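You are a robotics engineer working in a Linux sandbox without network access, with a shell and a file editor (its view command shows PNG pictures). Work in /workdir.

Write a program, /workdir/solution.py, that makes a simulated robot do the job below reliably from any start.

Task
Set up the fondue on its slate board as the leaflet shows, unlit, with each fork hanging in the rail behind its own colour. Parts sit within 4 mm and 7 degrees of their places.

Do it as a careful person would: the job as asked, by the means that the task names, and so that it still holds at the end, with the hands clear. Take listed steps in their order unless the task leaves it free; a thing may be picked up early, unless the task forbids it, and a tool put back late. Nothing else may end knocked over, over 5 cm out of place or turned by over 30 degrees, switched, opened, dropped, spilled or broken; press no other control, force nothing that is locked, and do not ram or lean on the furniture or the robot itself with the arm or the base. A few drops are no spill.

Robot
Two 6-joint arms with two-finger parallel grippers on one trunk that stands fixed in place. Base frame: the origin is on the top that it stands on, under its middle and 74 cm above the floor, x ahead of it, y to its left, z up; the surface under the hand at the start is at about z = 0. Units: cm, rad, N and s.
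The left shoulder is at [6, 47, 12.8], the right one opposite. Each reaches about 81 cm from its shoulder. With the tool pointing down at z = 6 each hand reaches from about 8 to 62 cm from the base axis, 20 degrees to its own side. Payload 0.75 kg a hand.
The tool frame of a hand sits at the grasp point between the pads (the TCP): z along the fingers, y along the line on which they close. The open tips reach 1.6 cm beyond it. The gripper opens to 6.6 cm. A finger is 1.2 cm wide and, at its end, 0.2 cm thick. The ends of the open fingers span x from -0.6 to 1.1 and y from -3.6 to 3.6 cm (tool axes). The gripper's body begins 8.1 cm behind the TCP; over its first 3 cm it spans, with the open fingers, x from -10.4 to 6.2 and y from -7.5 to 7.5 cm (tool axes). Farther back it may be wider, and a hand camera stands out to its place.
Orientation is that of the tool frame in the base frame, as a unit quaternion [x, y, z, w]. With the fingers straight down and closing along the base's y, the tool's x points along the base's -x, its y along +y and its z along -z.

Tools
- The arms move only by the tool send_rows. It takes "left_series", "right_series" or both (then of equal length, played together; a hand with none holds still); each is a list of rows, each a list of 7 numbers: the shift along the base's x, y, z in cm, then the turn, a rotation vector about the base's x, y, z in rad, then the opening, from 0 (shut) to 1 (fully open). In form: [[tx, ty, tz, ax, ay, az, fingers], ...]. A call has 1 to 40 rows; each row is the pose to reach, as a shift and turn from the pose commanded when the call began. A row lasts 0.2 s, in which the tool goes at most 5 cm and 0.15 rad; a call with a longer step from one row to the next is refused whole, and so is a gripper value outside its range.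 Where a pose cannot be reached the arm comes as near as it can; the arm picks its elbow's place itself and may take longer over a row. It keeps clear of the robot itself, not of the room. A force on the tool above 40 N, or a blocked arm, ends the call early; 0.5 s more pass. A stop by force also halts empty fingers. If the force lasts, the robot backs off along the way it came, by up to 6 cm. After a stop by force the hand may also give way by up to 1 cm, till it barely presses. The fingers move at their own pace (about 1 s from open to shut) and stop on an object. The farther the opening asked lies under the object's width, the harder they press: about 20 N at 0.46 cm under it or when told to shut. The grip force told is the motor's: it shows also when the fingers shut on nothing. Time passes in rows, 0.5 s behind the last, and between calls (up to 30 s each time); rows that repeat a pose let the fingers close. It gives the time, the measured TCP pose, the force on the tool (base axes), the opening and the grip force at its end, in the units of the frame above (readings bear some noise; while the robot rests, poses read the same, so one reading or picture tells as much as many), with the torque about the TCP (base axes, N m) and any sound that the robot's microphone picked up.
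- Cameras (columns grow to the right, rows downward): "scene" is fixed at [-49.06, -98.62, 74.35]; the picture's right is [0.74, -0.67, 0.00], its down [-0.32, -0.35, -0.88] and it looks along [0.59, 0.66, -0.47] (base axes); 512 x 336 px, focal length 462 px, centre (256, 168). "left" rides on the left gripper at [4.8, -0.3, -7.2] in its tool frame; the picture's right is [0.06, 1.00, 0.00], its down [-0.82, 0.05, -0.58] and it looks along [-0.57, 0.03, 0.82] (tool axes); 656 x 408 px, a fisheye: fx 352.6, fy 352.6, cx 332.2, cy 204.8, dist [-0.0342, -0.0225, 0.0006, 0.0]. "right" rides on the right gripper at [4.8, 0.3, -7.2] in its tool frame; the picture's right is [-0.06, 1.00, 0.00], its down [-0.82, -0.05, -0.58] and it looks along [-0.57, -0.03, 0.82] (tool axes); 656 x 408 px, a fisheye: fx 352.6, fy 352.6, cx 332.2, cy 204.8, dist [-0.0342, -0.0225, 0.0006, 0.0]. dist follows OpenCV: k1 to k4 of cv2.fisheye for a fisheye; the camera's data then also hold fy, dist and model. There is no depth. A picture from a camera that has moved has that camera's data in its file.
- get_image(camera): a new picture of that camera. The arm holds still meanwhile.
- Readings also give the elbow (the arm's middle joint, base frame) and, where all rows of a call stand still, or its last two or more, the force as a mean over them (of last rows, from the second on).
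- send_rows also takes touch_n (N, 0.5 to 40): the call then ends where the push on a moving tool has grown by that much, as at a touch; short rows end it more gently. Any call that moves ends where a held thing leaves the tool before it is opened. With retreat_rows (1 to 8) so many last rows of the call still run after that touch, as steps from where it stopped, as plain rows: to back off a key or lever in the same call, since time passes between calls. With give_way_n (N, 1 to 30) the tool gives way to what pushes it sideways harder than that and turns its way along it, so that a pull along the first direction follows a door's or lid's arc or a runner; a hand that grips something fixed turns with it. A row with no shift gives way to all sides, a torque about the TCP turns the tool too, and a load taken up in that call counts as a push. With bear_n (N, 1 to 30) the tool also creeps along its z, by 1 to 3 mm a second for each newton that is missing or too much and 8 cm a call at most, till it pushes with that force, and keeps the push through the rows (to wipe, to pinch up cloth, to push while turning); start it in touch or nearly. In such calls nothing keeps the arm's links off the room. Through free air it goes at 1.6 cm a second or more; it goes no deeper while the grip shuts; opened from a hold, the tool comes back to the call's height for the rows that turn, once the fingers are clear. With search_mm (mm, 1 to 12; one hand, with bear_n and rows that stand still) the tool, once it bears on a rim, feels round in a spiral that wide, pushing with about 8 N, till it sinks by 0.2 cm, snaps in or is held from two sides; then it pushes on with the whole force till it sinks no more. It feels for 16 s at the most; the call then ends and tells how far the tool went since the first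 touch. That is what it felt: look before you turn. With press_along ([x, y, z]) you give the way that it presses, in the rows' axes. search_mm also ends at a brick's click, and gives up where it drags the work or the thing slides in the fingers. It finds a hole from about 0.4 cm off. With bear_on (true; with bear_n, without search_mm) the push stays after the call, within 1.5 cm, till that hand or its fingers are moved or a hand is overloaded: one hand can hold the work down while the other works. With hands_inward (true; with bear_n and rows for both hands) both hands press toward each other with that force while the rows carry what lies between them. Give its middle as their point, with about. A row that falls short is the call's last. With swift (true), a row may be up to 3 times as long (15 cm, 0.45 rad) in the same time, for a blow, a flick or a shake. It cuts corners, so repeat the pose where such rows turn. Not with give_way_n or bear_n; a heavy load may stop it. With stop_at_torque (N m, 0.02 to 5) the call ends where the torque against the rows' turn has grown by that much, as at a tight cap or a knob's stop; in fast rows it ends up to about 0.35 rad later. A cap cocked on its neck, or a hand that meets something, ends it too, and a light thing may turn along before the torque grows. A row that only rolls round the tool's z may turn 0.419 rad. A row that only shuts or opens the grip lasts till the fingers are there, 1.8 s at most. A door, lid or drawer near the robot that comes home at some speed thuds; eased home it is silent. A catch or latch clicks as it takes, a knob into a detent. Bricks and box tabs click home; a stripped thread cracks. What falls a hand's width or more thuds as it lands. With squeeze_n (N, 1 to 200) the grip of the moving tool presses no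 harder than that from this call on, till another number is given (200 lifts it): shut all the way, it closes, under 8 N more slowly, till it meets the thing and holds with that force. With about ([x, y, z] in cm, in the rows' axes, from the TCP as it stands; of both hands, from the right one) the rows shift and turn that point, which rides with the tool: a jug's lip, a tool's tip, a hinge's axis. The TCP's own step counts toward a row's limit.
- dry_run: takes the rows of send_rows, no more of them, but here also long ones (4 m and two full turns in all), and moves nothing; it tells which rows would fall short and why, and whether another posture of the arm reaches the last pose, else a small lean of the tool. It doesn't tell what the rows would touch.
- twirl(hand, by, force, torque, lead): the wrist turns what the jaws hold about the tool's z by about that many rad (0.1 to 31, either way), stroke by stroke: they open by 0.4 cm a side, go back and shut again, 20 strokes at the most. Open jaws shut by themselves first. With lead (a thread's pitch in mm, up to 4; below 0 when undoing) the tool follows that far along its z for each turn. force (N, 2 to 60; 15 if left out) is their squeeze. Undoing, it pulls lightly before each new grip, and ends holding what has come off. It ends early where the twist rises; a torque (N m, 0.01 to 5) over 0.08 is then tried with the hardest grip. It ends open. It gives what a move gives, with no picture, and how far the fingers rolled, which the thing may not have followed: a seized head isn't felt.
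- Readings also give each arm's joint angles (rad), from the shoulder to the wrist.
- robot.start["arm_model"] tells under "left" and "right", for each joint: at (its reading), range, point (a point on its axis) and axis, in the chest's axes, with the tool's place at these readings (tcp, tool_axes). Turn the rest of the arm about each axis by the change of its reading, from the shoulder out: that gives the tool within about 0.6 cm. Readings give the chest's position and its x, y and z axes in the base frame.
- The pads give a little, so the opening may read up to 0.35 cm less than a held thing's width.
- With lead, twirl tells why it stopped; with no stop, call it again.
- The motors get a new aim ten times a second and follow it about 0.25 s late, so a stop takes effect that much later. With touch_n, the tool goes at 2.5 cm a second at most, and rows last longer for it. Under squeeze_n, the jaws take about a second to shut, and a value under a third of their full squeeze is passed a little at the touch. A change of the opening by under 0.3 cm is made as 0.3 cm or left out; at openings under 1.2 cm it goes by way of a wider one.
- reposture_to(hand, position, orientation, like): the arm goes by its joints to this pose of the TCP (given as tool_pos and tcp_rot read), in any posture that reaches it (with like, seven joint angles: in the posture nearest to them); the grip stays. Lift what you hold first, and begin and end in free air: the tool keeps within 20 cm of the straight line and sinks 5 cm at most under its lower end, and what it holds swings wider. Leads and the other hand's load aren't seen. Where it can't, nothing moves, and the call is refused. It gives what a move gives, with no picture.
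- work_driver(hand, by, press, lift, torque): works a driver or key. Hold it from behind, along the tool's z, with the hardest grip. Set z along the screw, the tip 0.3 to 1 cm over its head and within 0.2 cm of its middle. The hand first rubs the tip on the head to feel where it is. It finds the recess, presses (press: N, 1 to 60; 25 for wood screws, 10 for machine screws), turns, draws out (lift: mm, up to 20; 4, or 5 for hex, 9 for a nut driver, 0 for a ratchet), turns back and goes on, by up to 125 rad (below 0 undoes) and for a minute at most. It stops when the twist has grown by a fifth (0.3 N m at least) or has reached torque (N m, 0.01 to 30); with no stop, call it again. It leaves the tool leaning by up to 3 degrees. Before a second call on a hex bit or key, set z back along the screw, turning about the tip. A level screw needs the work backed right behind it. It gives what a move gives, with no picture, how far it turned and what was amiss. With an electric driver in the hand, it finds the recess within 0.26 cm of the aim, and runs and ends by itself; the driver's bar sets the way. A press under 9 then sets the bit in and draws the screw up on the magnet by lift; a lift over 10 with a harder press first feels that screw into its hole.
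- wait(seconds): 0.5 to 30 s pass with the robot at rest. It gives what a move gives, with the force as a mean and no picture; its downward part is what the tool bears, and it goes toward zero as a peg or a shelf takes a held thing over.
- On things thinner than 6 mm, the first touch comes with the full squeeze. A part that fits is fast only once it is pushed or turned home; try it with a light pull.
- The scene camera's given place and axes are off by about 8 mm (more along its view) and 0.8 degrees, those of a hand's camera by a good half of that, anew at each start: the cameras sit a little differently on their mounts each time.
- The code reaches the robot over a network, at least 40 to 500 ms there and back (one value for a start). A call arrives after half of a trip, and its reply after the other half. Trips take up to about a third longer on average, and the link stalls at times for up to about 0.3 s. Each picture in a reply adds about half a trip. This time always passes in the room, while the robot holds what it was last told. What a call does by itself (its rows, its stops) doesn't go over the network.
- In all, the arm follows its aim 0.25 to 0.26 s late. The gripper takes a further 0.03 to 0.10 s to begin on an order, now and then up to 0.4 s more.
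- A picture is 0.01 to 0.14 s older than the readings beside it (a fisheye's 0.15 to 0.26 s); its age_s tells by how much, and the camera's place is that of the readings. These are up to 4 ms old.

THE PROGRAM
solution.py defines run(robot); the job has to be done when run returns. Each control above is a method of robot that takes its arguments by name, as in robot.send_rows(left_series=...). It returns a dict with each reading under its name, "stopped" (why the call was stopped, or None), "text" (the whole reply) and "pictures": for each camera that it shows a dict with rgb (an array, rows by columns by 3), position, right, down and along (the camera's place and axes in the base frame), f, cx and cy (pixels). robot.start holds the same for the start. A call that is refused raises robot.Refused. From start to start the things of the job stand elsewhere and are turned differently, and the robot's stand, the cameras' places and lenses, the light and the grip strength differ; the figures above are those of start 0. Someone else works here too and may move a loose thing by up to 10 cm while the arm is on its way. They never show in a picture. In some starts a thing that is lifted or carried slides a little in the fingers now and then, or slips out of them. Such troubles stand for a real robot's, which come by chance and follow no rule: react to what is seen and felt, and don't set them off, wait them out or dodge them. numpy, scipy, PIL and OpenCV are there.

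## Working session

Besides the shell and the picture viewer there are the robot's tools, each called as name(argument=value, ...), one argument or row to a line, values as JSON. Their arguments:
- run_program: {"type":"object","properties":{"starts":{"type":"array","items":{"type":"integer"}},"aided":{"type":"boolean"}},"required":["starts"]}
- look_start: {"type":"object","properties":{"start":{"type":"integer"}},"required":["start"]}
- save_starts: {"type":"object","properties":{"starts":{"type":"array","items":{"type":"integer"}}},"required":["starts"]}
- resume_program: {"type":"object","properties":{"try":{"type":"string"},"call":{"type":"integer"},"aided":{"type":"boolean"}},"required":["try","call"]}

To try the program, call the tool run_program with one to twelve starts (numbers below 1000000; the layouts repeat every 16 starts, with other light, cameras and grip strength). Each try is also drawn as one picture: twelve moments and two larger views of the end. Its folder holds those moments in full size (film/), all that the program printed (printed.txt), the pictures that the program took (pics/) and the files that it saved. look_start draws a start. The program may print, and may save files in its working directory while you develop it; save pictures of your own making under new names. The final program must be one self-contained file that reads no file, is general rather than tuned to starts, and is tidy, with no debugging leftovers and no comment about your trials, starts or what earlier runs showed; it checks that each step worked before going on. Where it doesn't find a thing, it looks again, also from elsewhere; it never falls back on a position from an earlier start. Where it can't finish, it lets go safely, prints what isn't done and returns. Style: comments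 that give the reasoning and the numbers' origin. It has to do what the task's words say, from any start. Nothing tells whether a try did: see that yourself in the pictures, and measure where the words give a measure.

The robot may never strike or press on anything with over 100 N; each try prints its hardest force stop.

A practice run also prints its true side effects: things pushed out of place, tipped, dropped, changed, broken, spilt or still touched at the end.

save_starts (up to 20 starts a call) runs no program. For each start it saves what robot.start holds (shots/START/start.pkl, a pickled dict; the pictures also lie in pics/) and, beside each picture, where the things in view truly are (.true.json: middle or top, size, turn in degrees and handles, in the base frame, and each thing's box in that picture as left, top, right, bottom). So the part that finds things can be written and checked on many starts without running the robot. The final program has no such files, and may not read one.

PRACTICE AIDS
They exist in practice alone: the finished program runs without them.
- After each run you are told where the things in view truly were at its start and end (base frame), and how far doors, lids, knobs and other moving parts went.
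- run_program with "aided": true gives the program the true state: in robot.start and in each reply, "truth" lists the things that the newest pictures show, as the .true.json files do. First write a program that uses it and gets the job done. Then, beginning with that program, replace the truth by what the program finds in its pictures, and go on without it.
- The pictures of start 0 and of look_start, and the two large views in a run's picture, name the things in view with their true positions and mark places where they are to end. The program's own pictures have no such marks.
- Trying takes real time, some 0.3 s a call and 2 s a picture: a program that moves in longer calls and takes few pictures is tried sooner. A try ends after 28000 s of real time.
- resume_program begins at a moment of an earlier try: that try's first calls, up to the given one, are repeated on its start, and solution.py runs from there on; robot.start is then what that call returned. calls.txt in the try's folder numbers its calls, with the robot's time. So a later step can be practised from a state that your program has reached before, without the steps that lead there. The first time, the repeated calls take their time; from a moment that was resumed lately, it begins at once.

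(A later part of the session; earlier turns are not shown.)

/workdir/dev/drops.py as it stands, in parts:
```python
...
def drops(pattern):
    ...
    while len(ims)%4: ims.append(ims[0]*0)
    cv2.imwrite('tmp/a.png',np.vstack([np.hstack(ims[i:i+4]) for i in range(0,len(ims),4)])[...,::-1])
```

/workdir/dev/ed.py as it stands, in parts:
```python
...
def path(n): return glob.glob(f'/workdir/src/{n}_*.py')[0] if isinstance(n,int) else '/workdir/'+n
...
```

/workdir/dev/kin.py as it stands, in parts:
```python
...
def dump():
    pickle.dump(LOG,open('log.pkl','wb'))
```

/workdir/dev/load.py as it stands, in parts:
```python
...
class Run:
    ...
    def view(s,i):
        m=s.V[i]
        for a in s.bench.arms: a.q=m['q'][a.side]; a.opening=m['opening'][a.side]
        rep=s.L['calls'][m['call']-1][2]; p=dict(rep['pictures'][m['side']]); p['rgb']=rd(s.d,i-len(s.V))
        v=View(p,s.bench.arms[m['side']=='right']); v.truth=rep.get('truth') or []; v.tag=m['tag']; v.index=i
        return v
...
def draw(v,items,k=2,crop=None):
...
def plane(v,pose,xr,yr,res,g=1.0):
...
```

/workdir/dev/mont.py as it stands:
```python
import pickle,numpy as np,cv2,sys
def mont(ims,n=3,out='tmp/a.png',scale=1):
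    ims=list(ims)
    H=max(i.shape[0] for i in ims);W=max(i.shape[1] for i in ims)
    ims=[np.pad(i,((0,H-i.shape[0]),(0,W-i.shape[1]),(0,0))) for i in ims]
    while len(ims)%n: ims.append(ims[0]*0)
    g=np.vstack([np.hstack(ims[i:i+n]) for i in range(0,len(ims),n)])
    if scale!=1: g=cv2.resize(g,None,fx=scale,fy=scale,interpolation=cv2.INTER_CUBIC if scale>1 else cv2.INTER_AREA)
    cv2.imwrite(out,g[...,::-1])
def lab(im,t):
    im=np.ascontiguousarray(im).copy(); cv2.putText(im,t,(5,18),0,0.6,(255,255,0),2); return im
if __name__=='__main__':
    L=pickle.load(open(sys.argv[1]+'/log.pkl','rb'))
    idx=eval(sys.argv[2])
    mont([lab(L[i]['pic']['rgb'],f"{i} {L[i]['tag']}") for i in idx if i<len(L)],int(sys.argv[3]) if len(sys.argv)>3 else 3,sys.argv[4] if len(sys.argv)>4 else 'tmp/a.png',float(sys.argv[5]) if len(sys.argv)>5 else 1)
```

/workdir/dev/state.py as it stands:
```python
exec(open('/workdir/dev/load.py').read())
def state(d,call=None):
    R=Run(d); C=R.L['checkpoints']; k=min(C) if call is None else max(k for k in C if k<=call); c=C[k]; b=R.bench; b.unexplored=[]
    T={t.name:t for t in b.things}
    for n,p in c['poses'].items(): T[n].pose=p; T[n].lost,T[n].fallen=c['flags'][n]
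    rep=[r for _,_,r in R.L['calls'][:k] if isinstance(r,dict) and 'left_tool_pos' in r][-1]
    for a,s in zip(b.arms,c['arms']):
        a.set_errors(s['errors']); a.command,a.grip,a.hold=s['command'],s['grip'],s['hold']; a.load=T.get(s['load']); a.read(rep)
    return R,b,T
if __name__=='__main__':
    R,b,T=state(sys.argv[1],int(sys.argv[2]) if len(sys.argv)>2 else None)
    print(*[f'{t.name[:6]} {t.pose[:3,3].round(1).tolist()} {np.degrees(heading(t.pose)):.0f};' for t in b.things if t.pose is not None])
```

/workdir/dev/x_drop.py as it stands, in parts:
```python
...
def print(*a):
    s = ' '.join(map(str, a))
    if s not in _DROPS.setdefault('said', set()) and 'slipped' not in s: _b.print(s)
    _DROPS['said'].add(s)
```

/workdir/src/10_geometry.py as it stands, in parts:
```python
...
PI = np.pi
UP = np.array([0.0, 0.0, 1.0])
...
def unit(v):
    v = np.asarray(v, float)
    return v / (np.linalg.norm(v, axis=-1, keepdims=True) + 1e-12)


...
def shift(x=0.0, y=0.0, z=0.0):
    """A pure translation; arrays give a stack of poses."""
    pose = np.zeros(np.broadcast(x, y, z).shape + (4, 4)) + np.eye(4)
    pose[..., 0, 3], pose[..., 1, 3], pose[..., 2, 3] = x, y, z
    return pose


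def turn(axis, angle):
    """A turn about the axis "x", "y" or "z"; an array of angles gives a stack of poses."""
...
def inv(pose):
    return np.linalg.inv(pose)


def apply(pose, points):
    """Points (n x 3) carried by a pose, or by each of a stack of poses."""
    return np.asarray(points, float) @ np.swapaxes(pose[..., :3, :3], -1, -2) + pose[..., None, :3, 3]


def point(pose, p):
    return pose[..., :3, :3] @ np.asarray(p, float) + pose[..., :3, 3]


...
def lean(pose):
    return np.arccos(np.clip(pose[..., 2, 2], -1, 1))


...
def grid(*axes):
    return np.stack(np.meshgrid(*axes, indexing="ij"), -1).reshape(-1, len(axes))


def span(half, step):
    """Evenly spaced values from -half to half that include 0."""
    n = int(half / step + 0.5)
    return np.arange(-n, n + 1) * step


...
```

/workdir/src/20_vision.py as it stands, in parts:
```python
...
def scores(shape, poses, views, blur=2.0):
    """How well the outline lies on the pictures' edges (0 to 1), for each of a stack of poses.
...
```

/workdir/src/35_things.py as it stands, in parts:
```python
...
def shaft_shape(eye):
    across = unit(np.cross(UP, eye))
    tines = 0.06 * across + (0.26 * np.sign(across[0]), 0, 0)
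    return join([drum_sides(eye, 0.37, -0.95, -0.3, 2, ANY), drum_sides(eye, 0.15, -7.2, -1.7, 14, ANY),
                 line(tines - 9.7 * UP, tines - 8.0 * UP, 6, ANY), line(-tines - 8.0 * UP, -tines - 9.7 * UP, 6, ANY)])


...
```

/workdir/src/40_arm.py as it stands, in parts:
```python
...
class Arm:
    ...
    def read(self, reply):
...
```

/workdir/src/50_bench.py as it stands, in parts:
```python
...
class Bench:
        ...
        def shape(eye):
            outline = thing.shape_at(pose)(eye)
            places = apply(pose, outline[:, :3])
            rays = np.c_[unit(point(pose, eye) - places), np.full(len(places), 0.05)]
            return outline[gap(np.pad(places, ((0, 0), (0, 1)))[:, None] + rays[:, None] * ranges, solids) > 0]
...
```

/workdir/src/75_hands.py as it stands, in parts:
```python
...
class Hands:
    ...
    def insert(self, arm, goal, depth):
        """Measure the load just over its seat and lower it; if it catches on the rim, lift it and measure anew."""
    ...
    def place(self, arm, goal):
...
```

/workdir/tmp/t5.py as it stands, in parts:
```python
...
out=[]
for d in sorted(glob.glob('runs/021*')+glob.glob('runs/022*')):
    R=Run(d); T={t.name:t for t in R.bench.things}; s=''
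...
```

run_program(
  starts=[0,2,8,12],
  aided=true,
)

```text
start 0: the program ran to its end; ended at 1650 s after 1233 calls; force stops 0; side effects: none; picture: runs/026_start0/film.png
truly, at the start (base frame, cm): fondue board middle [41.3, 3.6, 6.3], turned -89.0 degrees; burner holder middle [13.3, 4.3, 1.1], turned -38.0 degrees; fuel tin middle [25.7, 3.4, 1.6], turned 113.0 degrees; flame regulator middle [22.5, -9.7, 0.9], turned -116.0 degrees; pot stand middle [36.6, 27.4, 3.5], turned -95.0 degrees; fondue pot middle [54.8, 33.8, 3.6], turned -109.0 degrees; splash guard middle [27.8, 49.7, 1.1], turned 148.0 degrees; fondue fork middle [34.3, -33.7, 1.8], turned -89.0 degrees; fondue fork middle [34.0, -21.1, 1.8], turned -89.0 degrees; fondue fork middle [34.5, -42.1, 1.8], turned -89.0 degrees; fondue fork middle [34.1, -25.3, 1.8], turned -89.0 degrees; fondue fork middle [34.4, -37.9, 1.8], turned -89.0 degrees; fondue fork middle [34.2, -29.5, 1.8], turned -89.0 degrees; fork rest middle [35.6, -31.5, 0.8], turned -89.0 degrees
truly, at the end (base frame, cm): fondue board middle [41.3, 3.6, 6.3], turned -89.0 degrees; burner holder middle [39.1, 3.5, 2.5], turned 22.0 degrees; fuel tin middle [33.8, 2.7, 3.9], turned 100.0 degrees; flame regulator middle [22.5, -9.7, 0.9], turned -116.0 degrees; pot stand middle [36.6, 27.4, 3.5], turned -95.0 degrees; fondue pot middle [54.8, 33.8, 3.6], turned -109.0 degrees; splash guard middle [27.8, 49.7, 1.1], turned 148.0 degrees; fondue fork middle [49.4, 13.7, 11.3], turned 91.0 degrees; fondue fork middle [49.5, 9.8, 11.3], turned -89.0 degrees; fondue fork middle [49.7, 5.7, 11.3], turned 2.0 degrees; fondue fork middle [49.8, 1.7, 11.3], turned -87.0 degrees; fondue fork middle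 [49.8, -2.3, 11.3], turned 92.0 degrees; fondue fork middle [49.9, -6.2, 11.3], turned 92.0 degrees; fork rest middle [35.4, -31.6, 0.8], turned -88.0 degrees
dropped red fork from 12.0 to [44.7, -25.0, 1.1] 94
dropped yellow fork from 19.0 to [44.0, -15.0, 0.6] 90
dropped green fork from 13.0 to [50.1, -32.1, 0.6] 90
dropped blue fork from 20.0 to [41.7, -16.8, 1.2] 93
dropped white fork from 14.0 to [48.7, -29.7, 1.0] 92
dropped purple fork from 13.0 to [44.4, -26.4, 1.2] 94
dropped burner holder from 4.0 to [13.3, 4.2, 1.1] 0
dropped fuel tin from 8.0 to [33.8, 2.7, 3.9] 91
Setback: the fuel tin is nowhere in sight.
Not in place: fuel tin, flame regulator, pot stand, fondue pot, splash guard.

start 2: the program ran to its end; ended at 2364 s after 1694 calls; force stops 0; side effects: fd guard was dropped, not set down; fd tin was dropped, not set down; fd pot was dropped, not set down; picture: runs/026_start2/film.png
truly, at the start (base frame, cm): fondue board middle [48.4, -1.3, 6.3], turned -2.0 degrees; burner holder middle [34.4, 19.1, 1.1], turned -102.0 degrees; fuel tin middle [17.4, 8.6, 1.6], turned -6.0 degrees; flame regulator middle [23.5, -9.4, 0.9], turned -25.0 degrees; pot stand middle [18.4, 23.1, 3.5], turned 166.0 degrees; fondue pot middle [47.9, 31.5, 3.6], turned -176.0 degrees; splash guard middle [27.5, 41.3, 1.1], turned -133.0 degrees; fondue fork middle [28.3, -37.8, 1.8], turned -68.0 degrees; fondue fork middle [23.5, -26.1, 1.8], turned -68.0 degrees; fondue fork middle [31.5, -45.6, 1.8], turned -68.0 degrees; fondue fork middle [25.1, -30.0, 1.8], turned -68.0 degrees; fondue fork middle [29.9, -41.7, 1.8], turned -68.0 degrees; fondue fork middle [26.7, -33.9, 1.8], turned -68.0 degrees; fork rest middle [28.7, -35.3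, 0.8], turned -68.0 degrees; leaflet middle [60.9, -39.1, 13.3], turned -82.0 degrees
truly, at the end (base frame, cm): fondue board middle [48.4, -1.3, 6.3], turned -2.0 degrees; burner holder middle [48.2, -3.5, 2.5], turned -100.0 degrees; fuel tin middle [48.2, -3.6, 3.4], turned -24.0 degrees; flame regulator middle [48.2, -6.3, 5.0], turned -91.0 degrees; pot stand middle [48.3, -3.5, 4.9], turned -122.0 degrees; fondue pot middle [48.3, -3.6, 11.3], turned -2.0 degrees; splash guard middle [48.3, -3.6, 15.2], turned 130.0 degrees; fondue fork middle [38.6, 7.3, 11.3], turned -2.0 degrees; fondue fork middle [42.6, 7.2, 11.3], turned -1.0 degrees; fondue fork middle [46.6, 7.1, 11.3], turned 88.0 degrees; fondue fork middle [50.6, 7.0, 11.3], turned 178.0 degrees; fondue fork middle [54.5, 7.0, 11.3], turned 89.0 degrees; fondue fork middle [58.5, 6.9, 11.3], turned 88.0 degrees; fork rest middle [28.7, -35.3, 0.8], turned -68.0 degrees; leaflet middle [60.9, -39.1, 13.3], turned -82.0 degrees
dropped purple fork from 16.0 to [25.7, -16.5, 1.3] 83
dropped white fork from 10.0 to [34.7, -24.2, 1.1] 93
dropped blue fork from 8.0 to [29.2, -18.5, 0.6] 90
dropped green fork from 11.0 to [40.4, -24.2, 0.6] 90
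dropped yellow fork from 15.0 to [30.9, -3.1, 1.3] 83
dropped red fork from 7.0 to [33.0, -27.5, 1.0] 93
dropped burner holder from 6.0 to [34.3, 19.3, 1.1] 0
dropped fuel tin from 15.0 to [25.2, 6.0, 1.6] 0
dropped flame regulator from 9.0 to [41.2, -5.0, 2.3] 0
Setback: the left arm finds no free way.
dropped pot stand from 0.0 to [18.5, 23.1, 3.5] 0
dropped fondue pot from 20.0 to [45.7, 29.3, 3.6] 0
dropped splash guard from 13.0 to [37.1, 30.4, 1.1] 0
The fondue is set up.

start 8: the program ran to its end; ended at 2796 s after 1787 calls; force stops 0; side effects: fd guard was dropped, not set down; fd bowl was dropped, not set down; fd trivet was dropped, not set down; picture: runs/026_start8/film.png
truly, at the start (base frame, cm): fondue board middle [51.8, 0.7, 6.3], turned -9.0 degrees; burner holder middle [35.0, 22.3, 1.1], turned -3.0 degrees; fuel tin middle [21.2, -4.1, 1.6], turned 64.0 degrees; flame regulator middle [21.0, -25.6, 0.9], turned -82.0 degrees; pot stand middle [22.5, 20.0, 3.5], turned -115.0 degrees; fondue pot middle [54.9, 28.3, 3.6], turned -71.0 degrees; splash guard middle [28.5, 42.6, 1.1], turned 41.0 degrees; fondue fork middle [34.7, -38.7, 1.8], turned -96.0 degrees; fondue fork middle [36.1, -26.2, 1.8], turned -96.0 degrees; fondue fork middle [33.8, -47.0, 1.8], turned -96.0 degrees; fondue fork middle [35.6, -30.3, 1.8], turned -96.0 degrees; fondue fork middle [34.2, -42.9, 1.8], turned -96.0 degrees; fondue fork middle [35.2, -34.5, 1.8], turned -96.0 degrees; fork rest middle [36.2, -36.7, 0.8], turned -96.0 degrees; leaflet middle [58.7, -36.3, 13.3], turned -98.0 degrees
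truly, at the end (base frame, cm): fondue board middle [51.8, 0.7, 6.3], turned -9.0 degrees; pot stand middle [51.5, -1.5, 4.9], turned -129.0 degrees; fondue pot middle [51.5, -1.6, 11.3], turned -10.0 degrees; splash guard middle [51.6, -1.6, 15.2], turned -87.0 degrees; fondue fork middle [43.2, 10.7, 11.3], turned 170.0 degrees; fondue fork middle [47.2, 9.9, 11.3], turned 81.0 degrees; fondue fork middle [51.1, 9.4, 11.3], turned 171.0 degrees; fondue fork middle [55.2, 8.7, 11.3], turned -10.0 degrees; fondue fork middle [59.0, 8.1, 11.3], turned -9.0 degrees; fondue fork middle [63.0, 7.4, 11.3], turned -9.0 degrees; fork rest middle [36.6, -36.2, 0.8], turned -96.0 degrees; leaflet middle [58.8, -36.3, 13.3], turned -98.0 degrees
dropped purple fork from 15.0 to [35.8, -34.5, 1.8] 90
dropped white fork from 16.0 to [38.3, -33.9, 1.8] 90
dropped blue fork from 5.0 to [36.0, -29.8, 1.8] 90
dropped green fork from 14.0 to [45.1, -26.2, 0.6] 90
dropped yellow fork from 7.0 to [37.6, -17.4, 0.6] 90
dropped red fork from 10.0 to [41.2, -21.3, 0.7] 91
dropped burner holder from 13.0 to [30.3, 24.2, 1.1] 0
Setback: the left arm finds no free way.
dropped fuel tin from 3.0 to [21.3, -4.7, 1.6] 0
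dropped flame regulator from 9.0 to [46.0, -7.6, 2.3] 4
dropped pot stand from 26.0 to [21.9, 18.7, 29.3] 1
dropped fondue pot from 12.0 to [52.0, 29.0, 3.6] 0
dropped splash guard from 15.0 to [39.1, 33.5, 1.1] 0
The fondue is set up.

start 12: the program ran to its end; ended at 2357 s after 1433 calls; force stops 0; side effects: none; picture: runs/026_start12/film.png
truly, at the start (base frame, cm): fondue board middle [36.9, -9.4, 6.3], turned -91.0 degrees; burner holder middle [14.3, -3.6, 1.1], turned -102.0 degrees; fuel tin middle [17.7, -13.5, 1.6], turned 103.0 degrees; flame regulator middle [16.8, -23.3, 0.9], turned -10.0 degrees; pot stand middle [24.7, 14.4, 3.5], turned -97.0 degrees; fondue pot middle [43.1, 18.5, 3.6], turned -1.0 degrees; splash guard middle [33.0, 39.7, 1.1], turned -42.0 degrees; fondue fork middle [33.0, -43.7, 1.8], turned -82.0 degrees; fondue fork middle [31.3, -31.2, 1.8], turned -82.0 degrees; fondue fork middle [34.2, -52.0, 1.8], turned -82.0 degrees; fondue fork middle [31.9, -35.4, 1.8], turned -82.0 degrees; fondue fork middle [33.6, -47.8, 1.8], turned -82.0 degrees; fondue fork middle [32.4, -39.5, 1.8], turned -82.0 degrees; fork rest middle [34.0, -41.4, 0.8], turned -82.0 degrees; leaflet middle [64.4, -39.7, 13.3], turned -102.0 degrees
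truly, at the end (base frame, cm): fondue board middle [36.9, -9.4, 6.3], turned -91.0 degrees; burner holder middle [34.7, -9.4, 2.5], turned 131.0 degrees; flame regulator middle [32.0, -9.5, 5.0], turned 179.0 degrees; pot stand middle [34.8, -9.4, 4.9], turned 29.0 degrees; fondue pot middle [34.8, -9.4, 11.3], turned -90.0 degrees; splash guard middle [34.9, -9.3, 15.2], turned 26.0 degrees; fondue fork middle [45.4, 0.5, 11.3], turned -91.0 degrees; fondue fork middle [45.3, -3.5, 11.3], turned -1.0 degrees; fondue fork middle [45.3, -7.5, 11.3], turned 180.0 degrees; fondue fork middle [45.3, -11.5, 11.3], turned 179.0 degrees; fondue fork middle [45.2, -15.4, 11.3], turned -91.0 degrees; fondue fork middle [45.2, -19.5, 11.3], turned 179.0 degrees; fork rest middle [34.0, -41.4, 0.8], turned -82.0 degrees; leaflet middle [64.4, -39.7, 13.3], turned -102.0 degrees
dropped red fork from 5.0 to [33.1, -43.6, 1.8] 90
dropped yellow fork from 6.0 to [32.7, -31.8, 1.8] 90
dropped green fork from 11.0 to [38.0, -57.5, 0.6] 90
dropped blue fork from 9.0 to [37.9, -34.5, 2.1] 99
dropped white fork from 9.0 to [41.3, -43.9, 1.2] 94
dropped purple fork from 15.0 to [44.1, -43.2, 0.6] 90
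dropped burner holder from 8.0 to [15.4, -3.9, 1.1] 0
dropped fuel tin from 6.0 to [27.4, -9.2, 3.0] 0
dropped flame regulator from 4.0 to [17.0, -22.2, 0.9] 0
dropped pot stand from 8.0 to [28.5, 2.5, 4.6] 71
dropped fondue pot from 17.0 to [41.6, 15.8, 3.6] 0
dropped splash guard from 8.0 to [36.6, 31.8, 1.1] 0
The fondue is set up.
```

```bash
cd /workdir && cat > tmp/t7.py <<'EOF'
import sys; sys.path.insert(0,'dev')
import drops as D
from drops import *
def tines(eye):
    o=shaft_shape(eye); return o[o[:,2]<-7.5]
ims=[]
for d,R,b,part,v,c,yaw,tilt in drops(sys.argv[1]):
    if 'fork' not in part.name: continue
    f=[f for f in R.L['fits'] if f['what']=='search '+part.name and min(f['views'])>v and f['credit']>.69][0]
    V=[R.view(i) for i in f['views']]; p=f['pose']
    true=abs(np.cos(np.arctan2(p[1,2],p[0,2])-np.radians(yaw)))>.7; got=abs(p[2,0])>.7
    S=[]
    for a in (0,PI/2):
        q=p@turn('z',a); st=q@shift(*grid(span(.3,.05),span(.3,.05),[0]).T)
        S.append(np.mean([scores(tines,st,[x],.8).max() for x in V]))
    print(d[4:],part.name[:5],int(true),int(got),'right minus wrong %.2f'%((S[0]-S[1])*(1 if true==got else -1)),end=' | ')
    if true!=got and len(ims)<12:
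        ims+=[draw(x,[(tines,p)],4,(200,200)) for x in V]
cv2.imwrite('tmp/a.png',np.vstack([np.hstack(ims[:6]),np.hstack(ims[6:12])])[...,::-1])
EOF
OMP_NUM_THREADS=1 python3 tmp/t7.py "026*"
```

```text
start0 red f 1 1 right minus wrong 0.06 | start0 yello 0 0 right minus wrong -0.03 | start0 green 1 0 right minus wrong 0.04 | start0 blue  0 0 right minus wrong -0.05 | start0 white 0 0 right minus wrong 0.05 | start0 purpl 0 0 right minus wrong -0.08 | start12 red f 0 0 right minus wrong 0.00 | start12 yello 0 1 right minus wrong -0.03 | start12 green 1 0 right minus wrong 0.09 | start12 blue  0 1 right minus wrong 0.00 | start12 white 0 0 right minus wrong -0.05 | start12 purpl 1 0 right minus wrong 0.09 | start2 purpl 1 0 right minus wrong 0.00 | start2 white 0 1 right minus wrong -0.09 | start2 blue  1 1 right minus wrong 0.19 | start2 green 1 0 right minus wrong 0.20 | start2 yello 0 1 right minus wrong -0.10 | start2 red f 0 0 right minus wrong -0.09 | start8 purpl 1 1 right minus wrong 0.20 | start8 white 0 0 right minus wrong 0.02 | start8 blue  0 0 right minus wrong -0.06 | start8 green 1 1 right minus wrong 0.05 | start8 yello 1 0 right minus wrong 0.10 | start8 red f 1 1 right minus wrong 0.05 | 
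```

View /workdir/tmp/a.png

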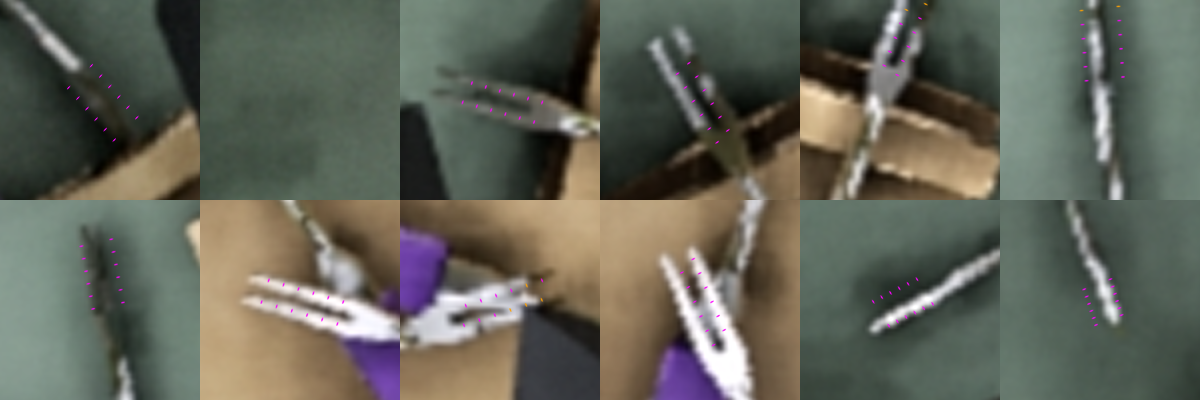

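```bash
cd /workdir && cat > tmp/t8.py <<'EOF'
exec(open('/workdir/dev/load.py').read())
ims=[]
for d in ('runs/021_start17','runs/021_start22'):
    R=Run(d); n=0
    for f in R.L['fits']:
        if f['what']=='confirm' and 'fork' in f['name'] and lean(f['pose'])>1:
            n+=1
            if n in (2,5,8): ims.append(plane(R.view(f['views'][0]),f['pose']@turn('x',PI/2),(-1.5,1.5),(-11,-5),.02,.5))
cv2.imwrite('tmp/a.png',np.hstack(ims)[...,::-1])
EOF
OMP_NUM_THREADS=1 python3 tmp/t8.py
```

```text
(no output)
```

View /workdir/tmp/a.png

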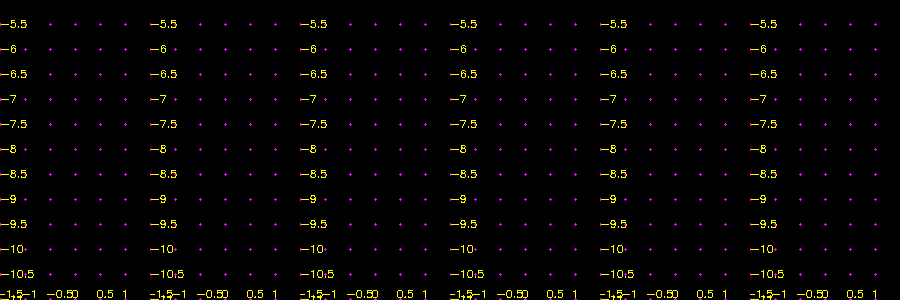

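```bash
cd /workdir && cat > tmp/t8.py <<'EOF'
exec(open('/workdir/dev/load.py').read())
C=[]
for d in ('runs/021_start17','runs/021_start22','runs/021_start18'):
    R=Run(d)
    for f in R.L['fits']:
        if f['what']=='hold' and 'fork' in f['name']:
            for i,c in zip(f['views'],f['cams']):
                e=point(inv(f['pose']),c[:3,3])+9*UP
                C.append((abs(unit(e[:2])[1]),np.linalg.norm(e),R,i,c,f['pose'],np.arctan2(e[1],e[0])))
C=[c for c in C if c[1]<22]; C.sort(key=lambda c:-c[0]); ims=[]; print(np.array([c[0] for c in C]))
for s,r,R,i,c,p,a in C[:4]+C[-3:]:
    v=R.view(i); v.place(c); ims.append(plane(v,p@turn('z',a+PI/2)@turn('x',PI/2),(-1.5,1.5),(-11,-5),.02,.5))
cv2.imwrite('tmp/a.png',np.hstack(ims)[...,::-1])
EOF
OMP_NUM_THREADS=1 python3 tmp/t8.py
```

```text
[1.   1.   1.   1.   1.   0.98 0.97 0.96 0.59 0.52 0.52 0.51 0.51 0.48 0.48 0.47 0.28 0.26 0.26 0.25 0.03 0.02 0.01 0.01 0.01]
```

View /workdir/tmp/a.png

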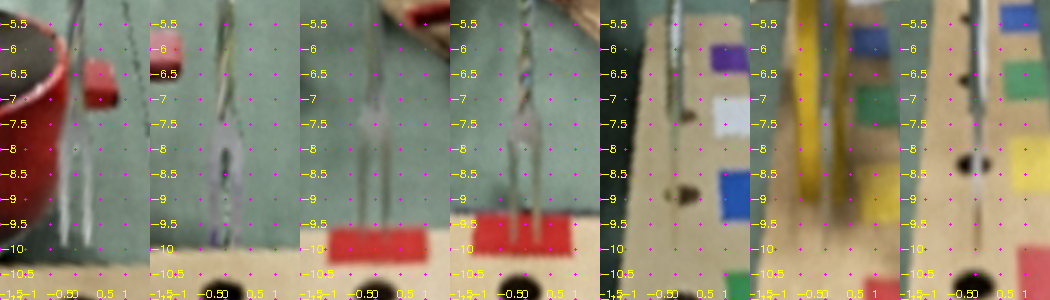

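```bash
cd /workdir && cat > tmp/t7.py <<'EOF'
import sys; sys.path.insert(0,'dev')
from drops import *
def breadth(view,pose,z0=-9.3,z1=-7.7):
    across=unit(np.cross(UP,point(inv(pose),view.eye))); steps=span(.7,.04)
    colours,seen=view.colours(point(pose,steps[:,None]*across+np.linspace(z0,z1,12)[:,None,None]*UP))
    e=np.median((np.gradient(colours,axis=1)**2).sum(-1),0); e=np.maximum(e-.1*e.max(),0)+1e-12
    return np.sqrt(np.cov(steps,aweights=e,ddof=0)),abs(across[0]),seen.all()*np.sqrt(e.max())
ok=n=0
for d,R,b,part,v,c,yaw,tilt in drops(sys.argv[1]):
    if 'fork' not in part.name: continue
    f=[f for f in R.L['fits'] if f['what']=='search '+part.name and min(f['views'])>v and f['credit']>.69][0]
    V=[R.view(i) for i in f['views']]; p=f['pose']
    true=abs(np.cos(np.arctan2(p[1,2],p[0,2])-np.radians(yaw)))>.7; got=abs(p[2,0])>.7
    if true!=got: p=p@turn('z',PI/2)
    B=np.array([breadth(x,p) for x in V]); s,a,w=B.T
    vote=((abs(s-.08-.2*np.sqrt(1-a*a))-abs(s-.08-.2*a))*np.minimum(w,.1)).sum(); ok+=vote>0; n+=1
    print(int(true),'%.1f'%(vote*100),*[f'{x[1]:.1f}:{x[0]:.2f}({x[2]:.2f})'.replace('0.','.') for x in B if x[2]])
print(ok,n)
EOF
OMP_NUM_THREADS=1 python3 tmp/t7.py "026*"
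```

```text
Traceback (most recent call last):
  File "/workdir/tmp/t7.py", line 15, in <module>
    B=np.array([breadth(x,p) for x in V]); s,a,w=B.T
                ~~~~~~~^^^^^
  File "/workdir/tmp/t7.py", line 5, in breadth
    colours,seen=view.colours(point(pose,steps[:,None]*across+np.linspace(z0,z1,12)[:,None,None]*UP))
                              ~~~~~^^^^^^^^^^^^^^^^^^^^^^^^^^^^^^^^^^^^^^^^^^^^^^^^^^^^^^^^^^^^^^^^^
  File "<string>", line 87, in point
ValueError: matmul: Input operand 1 has a mismatch in its core dimension 0, with gufunc signature (n?,k),(k,m?)->(n?,m?) (size 37 is different from 3)
```

```bash
cd /workdir && sed -i 's/view.colours(point(pose,/view.colours(apply(pose,/' tmp/t7.py && OMP_NUM_THREADS=1 python3 tmp/t7.py "026*"
```

```text
1 1.2 .1:.13(.31)
0 -0.8 1.0:.15(.33)
1 0.9 .4:.10(.20)
0 1.4 1.0:.31(.17)
0 2.4 1.0:.36(.35) .9:.28(.45)
0 0.0
0 1.2 .9:.30(.21)
0 1.4 .9:.25(.41) 1.0:.23(.46)
1 2.0 .3:.11(.44) .5:.17(.16)
0 2.5 .9:.26(.38) 1.0:.30(.52)
0 -1.1 .9:.20(.42) 1.0:.14(.59) .9:.22(.56)
1 0.6 .3:.18(.50) .1:.19(.30)
1 0.0
0 0.6 .9:.24(.37) 1.0:.20(.68)
1 2.0 .3:.13(.31) .0:.14(.08)
1 2.4 .2:.14(.13) .3:.13(.13)
0 -3.6 .9:.10(.13) 1.0:.11(.31) .9:.12(.30)
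0 -2.2 .8:.13(.33) .8:.20(.36) 1.0:.13(.75)
1 0.8 .1:.12(.39) .5:.35(.07)
0 2.4 1.0:.23(.26) 1.0:.29(.29)
0 1.6 1.0:.22(.24) .9:.29(.27)
1 1.9 .2:.17(.64) .2:.13(.81)
1 1.6 .1:.12(.13) .5:.20(.41)
1 2.1 .2:.12(.24) .4:.18(.24)
18 24
```

```bash
cd /workdir && cat > tmp/t9.py <<'EOF'
exec(open('/workdir/dev/load.py').read())
import pickle
D=[]
for d in sorted(glob.glob('runs/021*')+glob.glob('runs/020*')):
    R=Run(d)
    for f in R.L['fits']:
        if f['what']=='hold' and 'fork' in f['name']:
            row=[]
            for i,c in zip(f['views'],f['cams']):
                view=R.view(i); view.place(c); pose=f['pose']
                across=unit(np.cross(UP,point(inv(pose),view.eye))); steps=span(.7,.04)
                colours,seen=view.colours(apply(pose,steps[:,None]*across+np.linspace(-9.5,-7.6,12)[:,None,None]*UP))
                row.append((colours,seen.all(),abs(across[0])))
            D.append(row)
pickle.dump(D,open('tmp/tines.pkl','wb'))
EOF
OMP_NUM_THREADS=1 python3 tmp/t9.py; cat > tmp/t10.py <<'EOF'
import pickle,numpy as np
D=pickle.load(open('tmp/tines.pkl','rb')); steps=np.arange(-18,19)*.04; steps=steps[:D[0][0][0].shape[1]]
for lim in (.45,.55):
  for p in (.5,1):
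    A=[];votes=[]
    for row in D:
        r=[]
        for c,seen,a in row:
            e=np.median((np.gradient(c,axis=1)**2).sum(-1),0)**p*(abs(steps)<lim)
            r.append((np.average(abs(steps),weights=e),a,seen))
        A+=r; s,a,w=np.array(r).T
        votes.append(((a-np.sqrt(1-a*a))*(s-(.2 if p==1 else .22))*w).sum())
    s,a,w=np.array(A).T; votes=np.array(votes)
    print(lim,p,[(round(s[m].mean(),2).item(),round(s[m].std(),2).item(),int(m.sum())) for m in (a<.3,(a>.3)&(a<.6),(a>.6)&(a<.8),a>.8)],(votes>0).sum(),len(votes))
EOF
python3 tmp/t10.py
```

```text
0.45 0.5 [(0.18, 0.04, 36), (0.21, 0.03, 90), (0.21, 0.02, 26), (0.22, 0.02, 8)] 63 80
0.45 1 [(0.16, 0.06, 36), (0.21, 0.05, 90), (0.2, 0.03, 26), (0.22, 0.04, 8)] 44 80
0.55 0.5 [(0.2, 0.04, 36), (0.23, 0.03, 90), (0.22, 0.02, 26), (0.23, 0.02, 8)] 42 80
0.55 1 [(0.18, 0.07, 36), (0.21, 0.05, 90), (0.2, 0.03, 26), (0.22, 0.04, 8)] 40 80
```

```bash
cd /workdir && ls && wc -l src/*.py && cat dev/build.sh && cat dev/ed.py
```

```text
__pycache__
dev
pics
runs
shots
solution.py
src
start0
tab.py
tmp
   227 src/10_geometry.py
   298 src/20_vision.py
   165 src/30_shapes.py
   220 src/35_things.py
   233 src/40_arm.py
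   155 src/50_bench.py
   114 src/60_calibration.py
   277 src/65_eyes.py
   126 src/70_planning.py
   170 src/75_hands.py
    95 src/80_job.py
  2080 total
#!/bin/bash
# usage: build.sh final | dev [extra files]
cd /workdir
if [ "$1" = final ]; then cat src/*.py | grep -v '#DEV$' > solution.py; else shift; cat src/*.py "$@" > solution.py; sed '/^#HOOKS/r dev/hooks.py' dev/harness.py >> solution.py; fi
python3 -m py_compile solution.py && wc -l solution.py
import glob
def path(n): return glob.glob(f'/workdir/src/{n}_*.py')[0] if isinstance(n,int) else '/workdir/'+n
def sub(n,a,b):
    f=path(n); s=open(f).read()
    if s.count(a)!=1: print('EDIT FAILED',n,s.count(a),a[:70]); return
    open(f,'w').write(s.replace(a,b))
def between(n,a,b,new):
    f=path(n); s=open(f).read()
    if s.count(a)!=1 or b and b not in s[s.index(a)+1:]: print('EDIT FAILED',n,s.count(a),a[:70]); open('/workdir/tmp/failed.txt','w').write(new); return
    i=s.index(a); j=s.index(b,i+1) if b else len(s); open(f,'w').write(s[:i]+new+s[j:])
```

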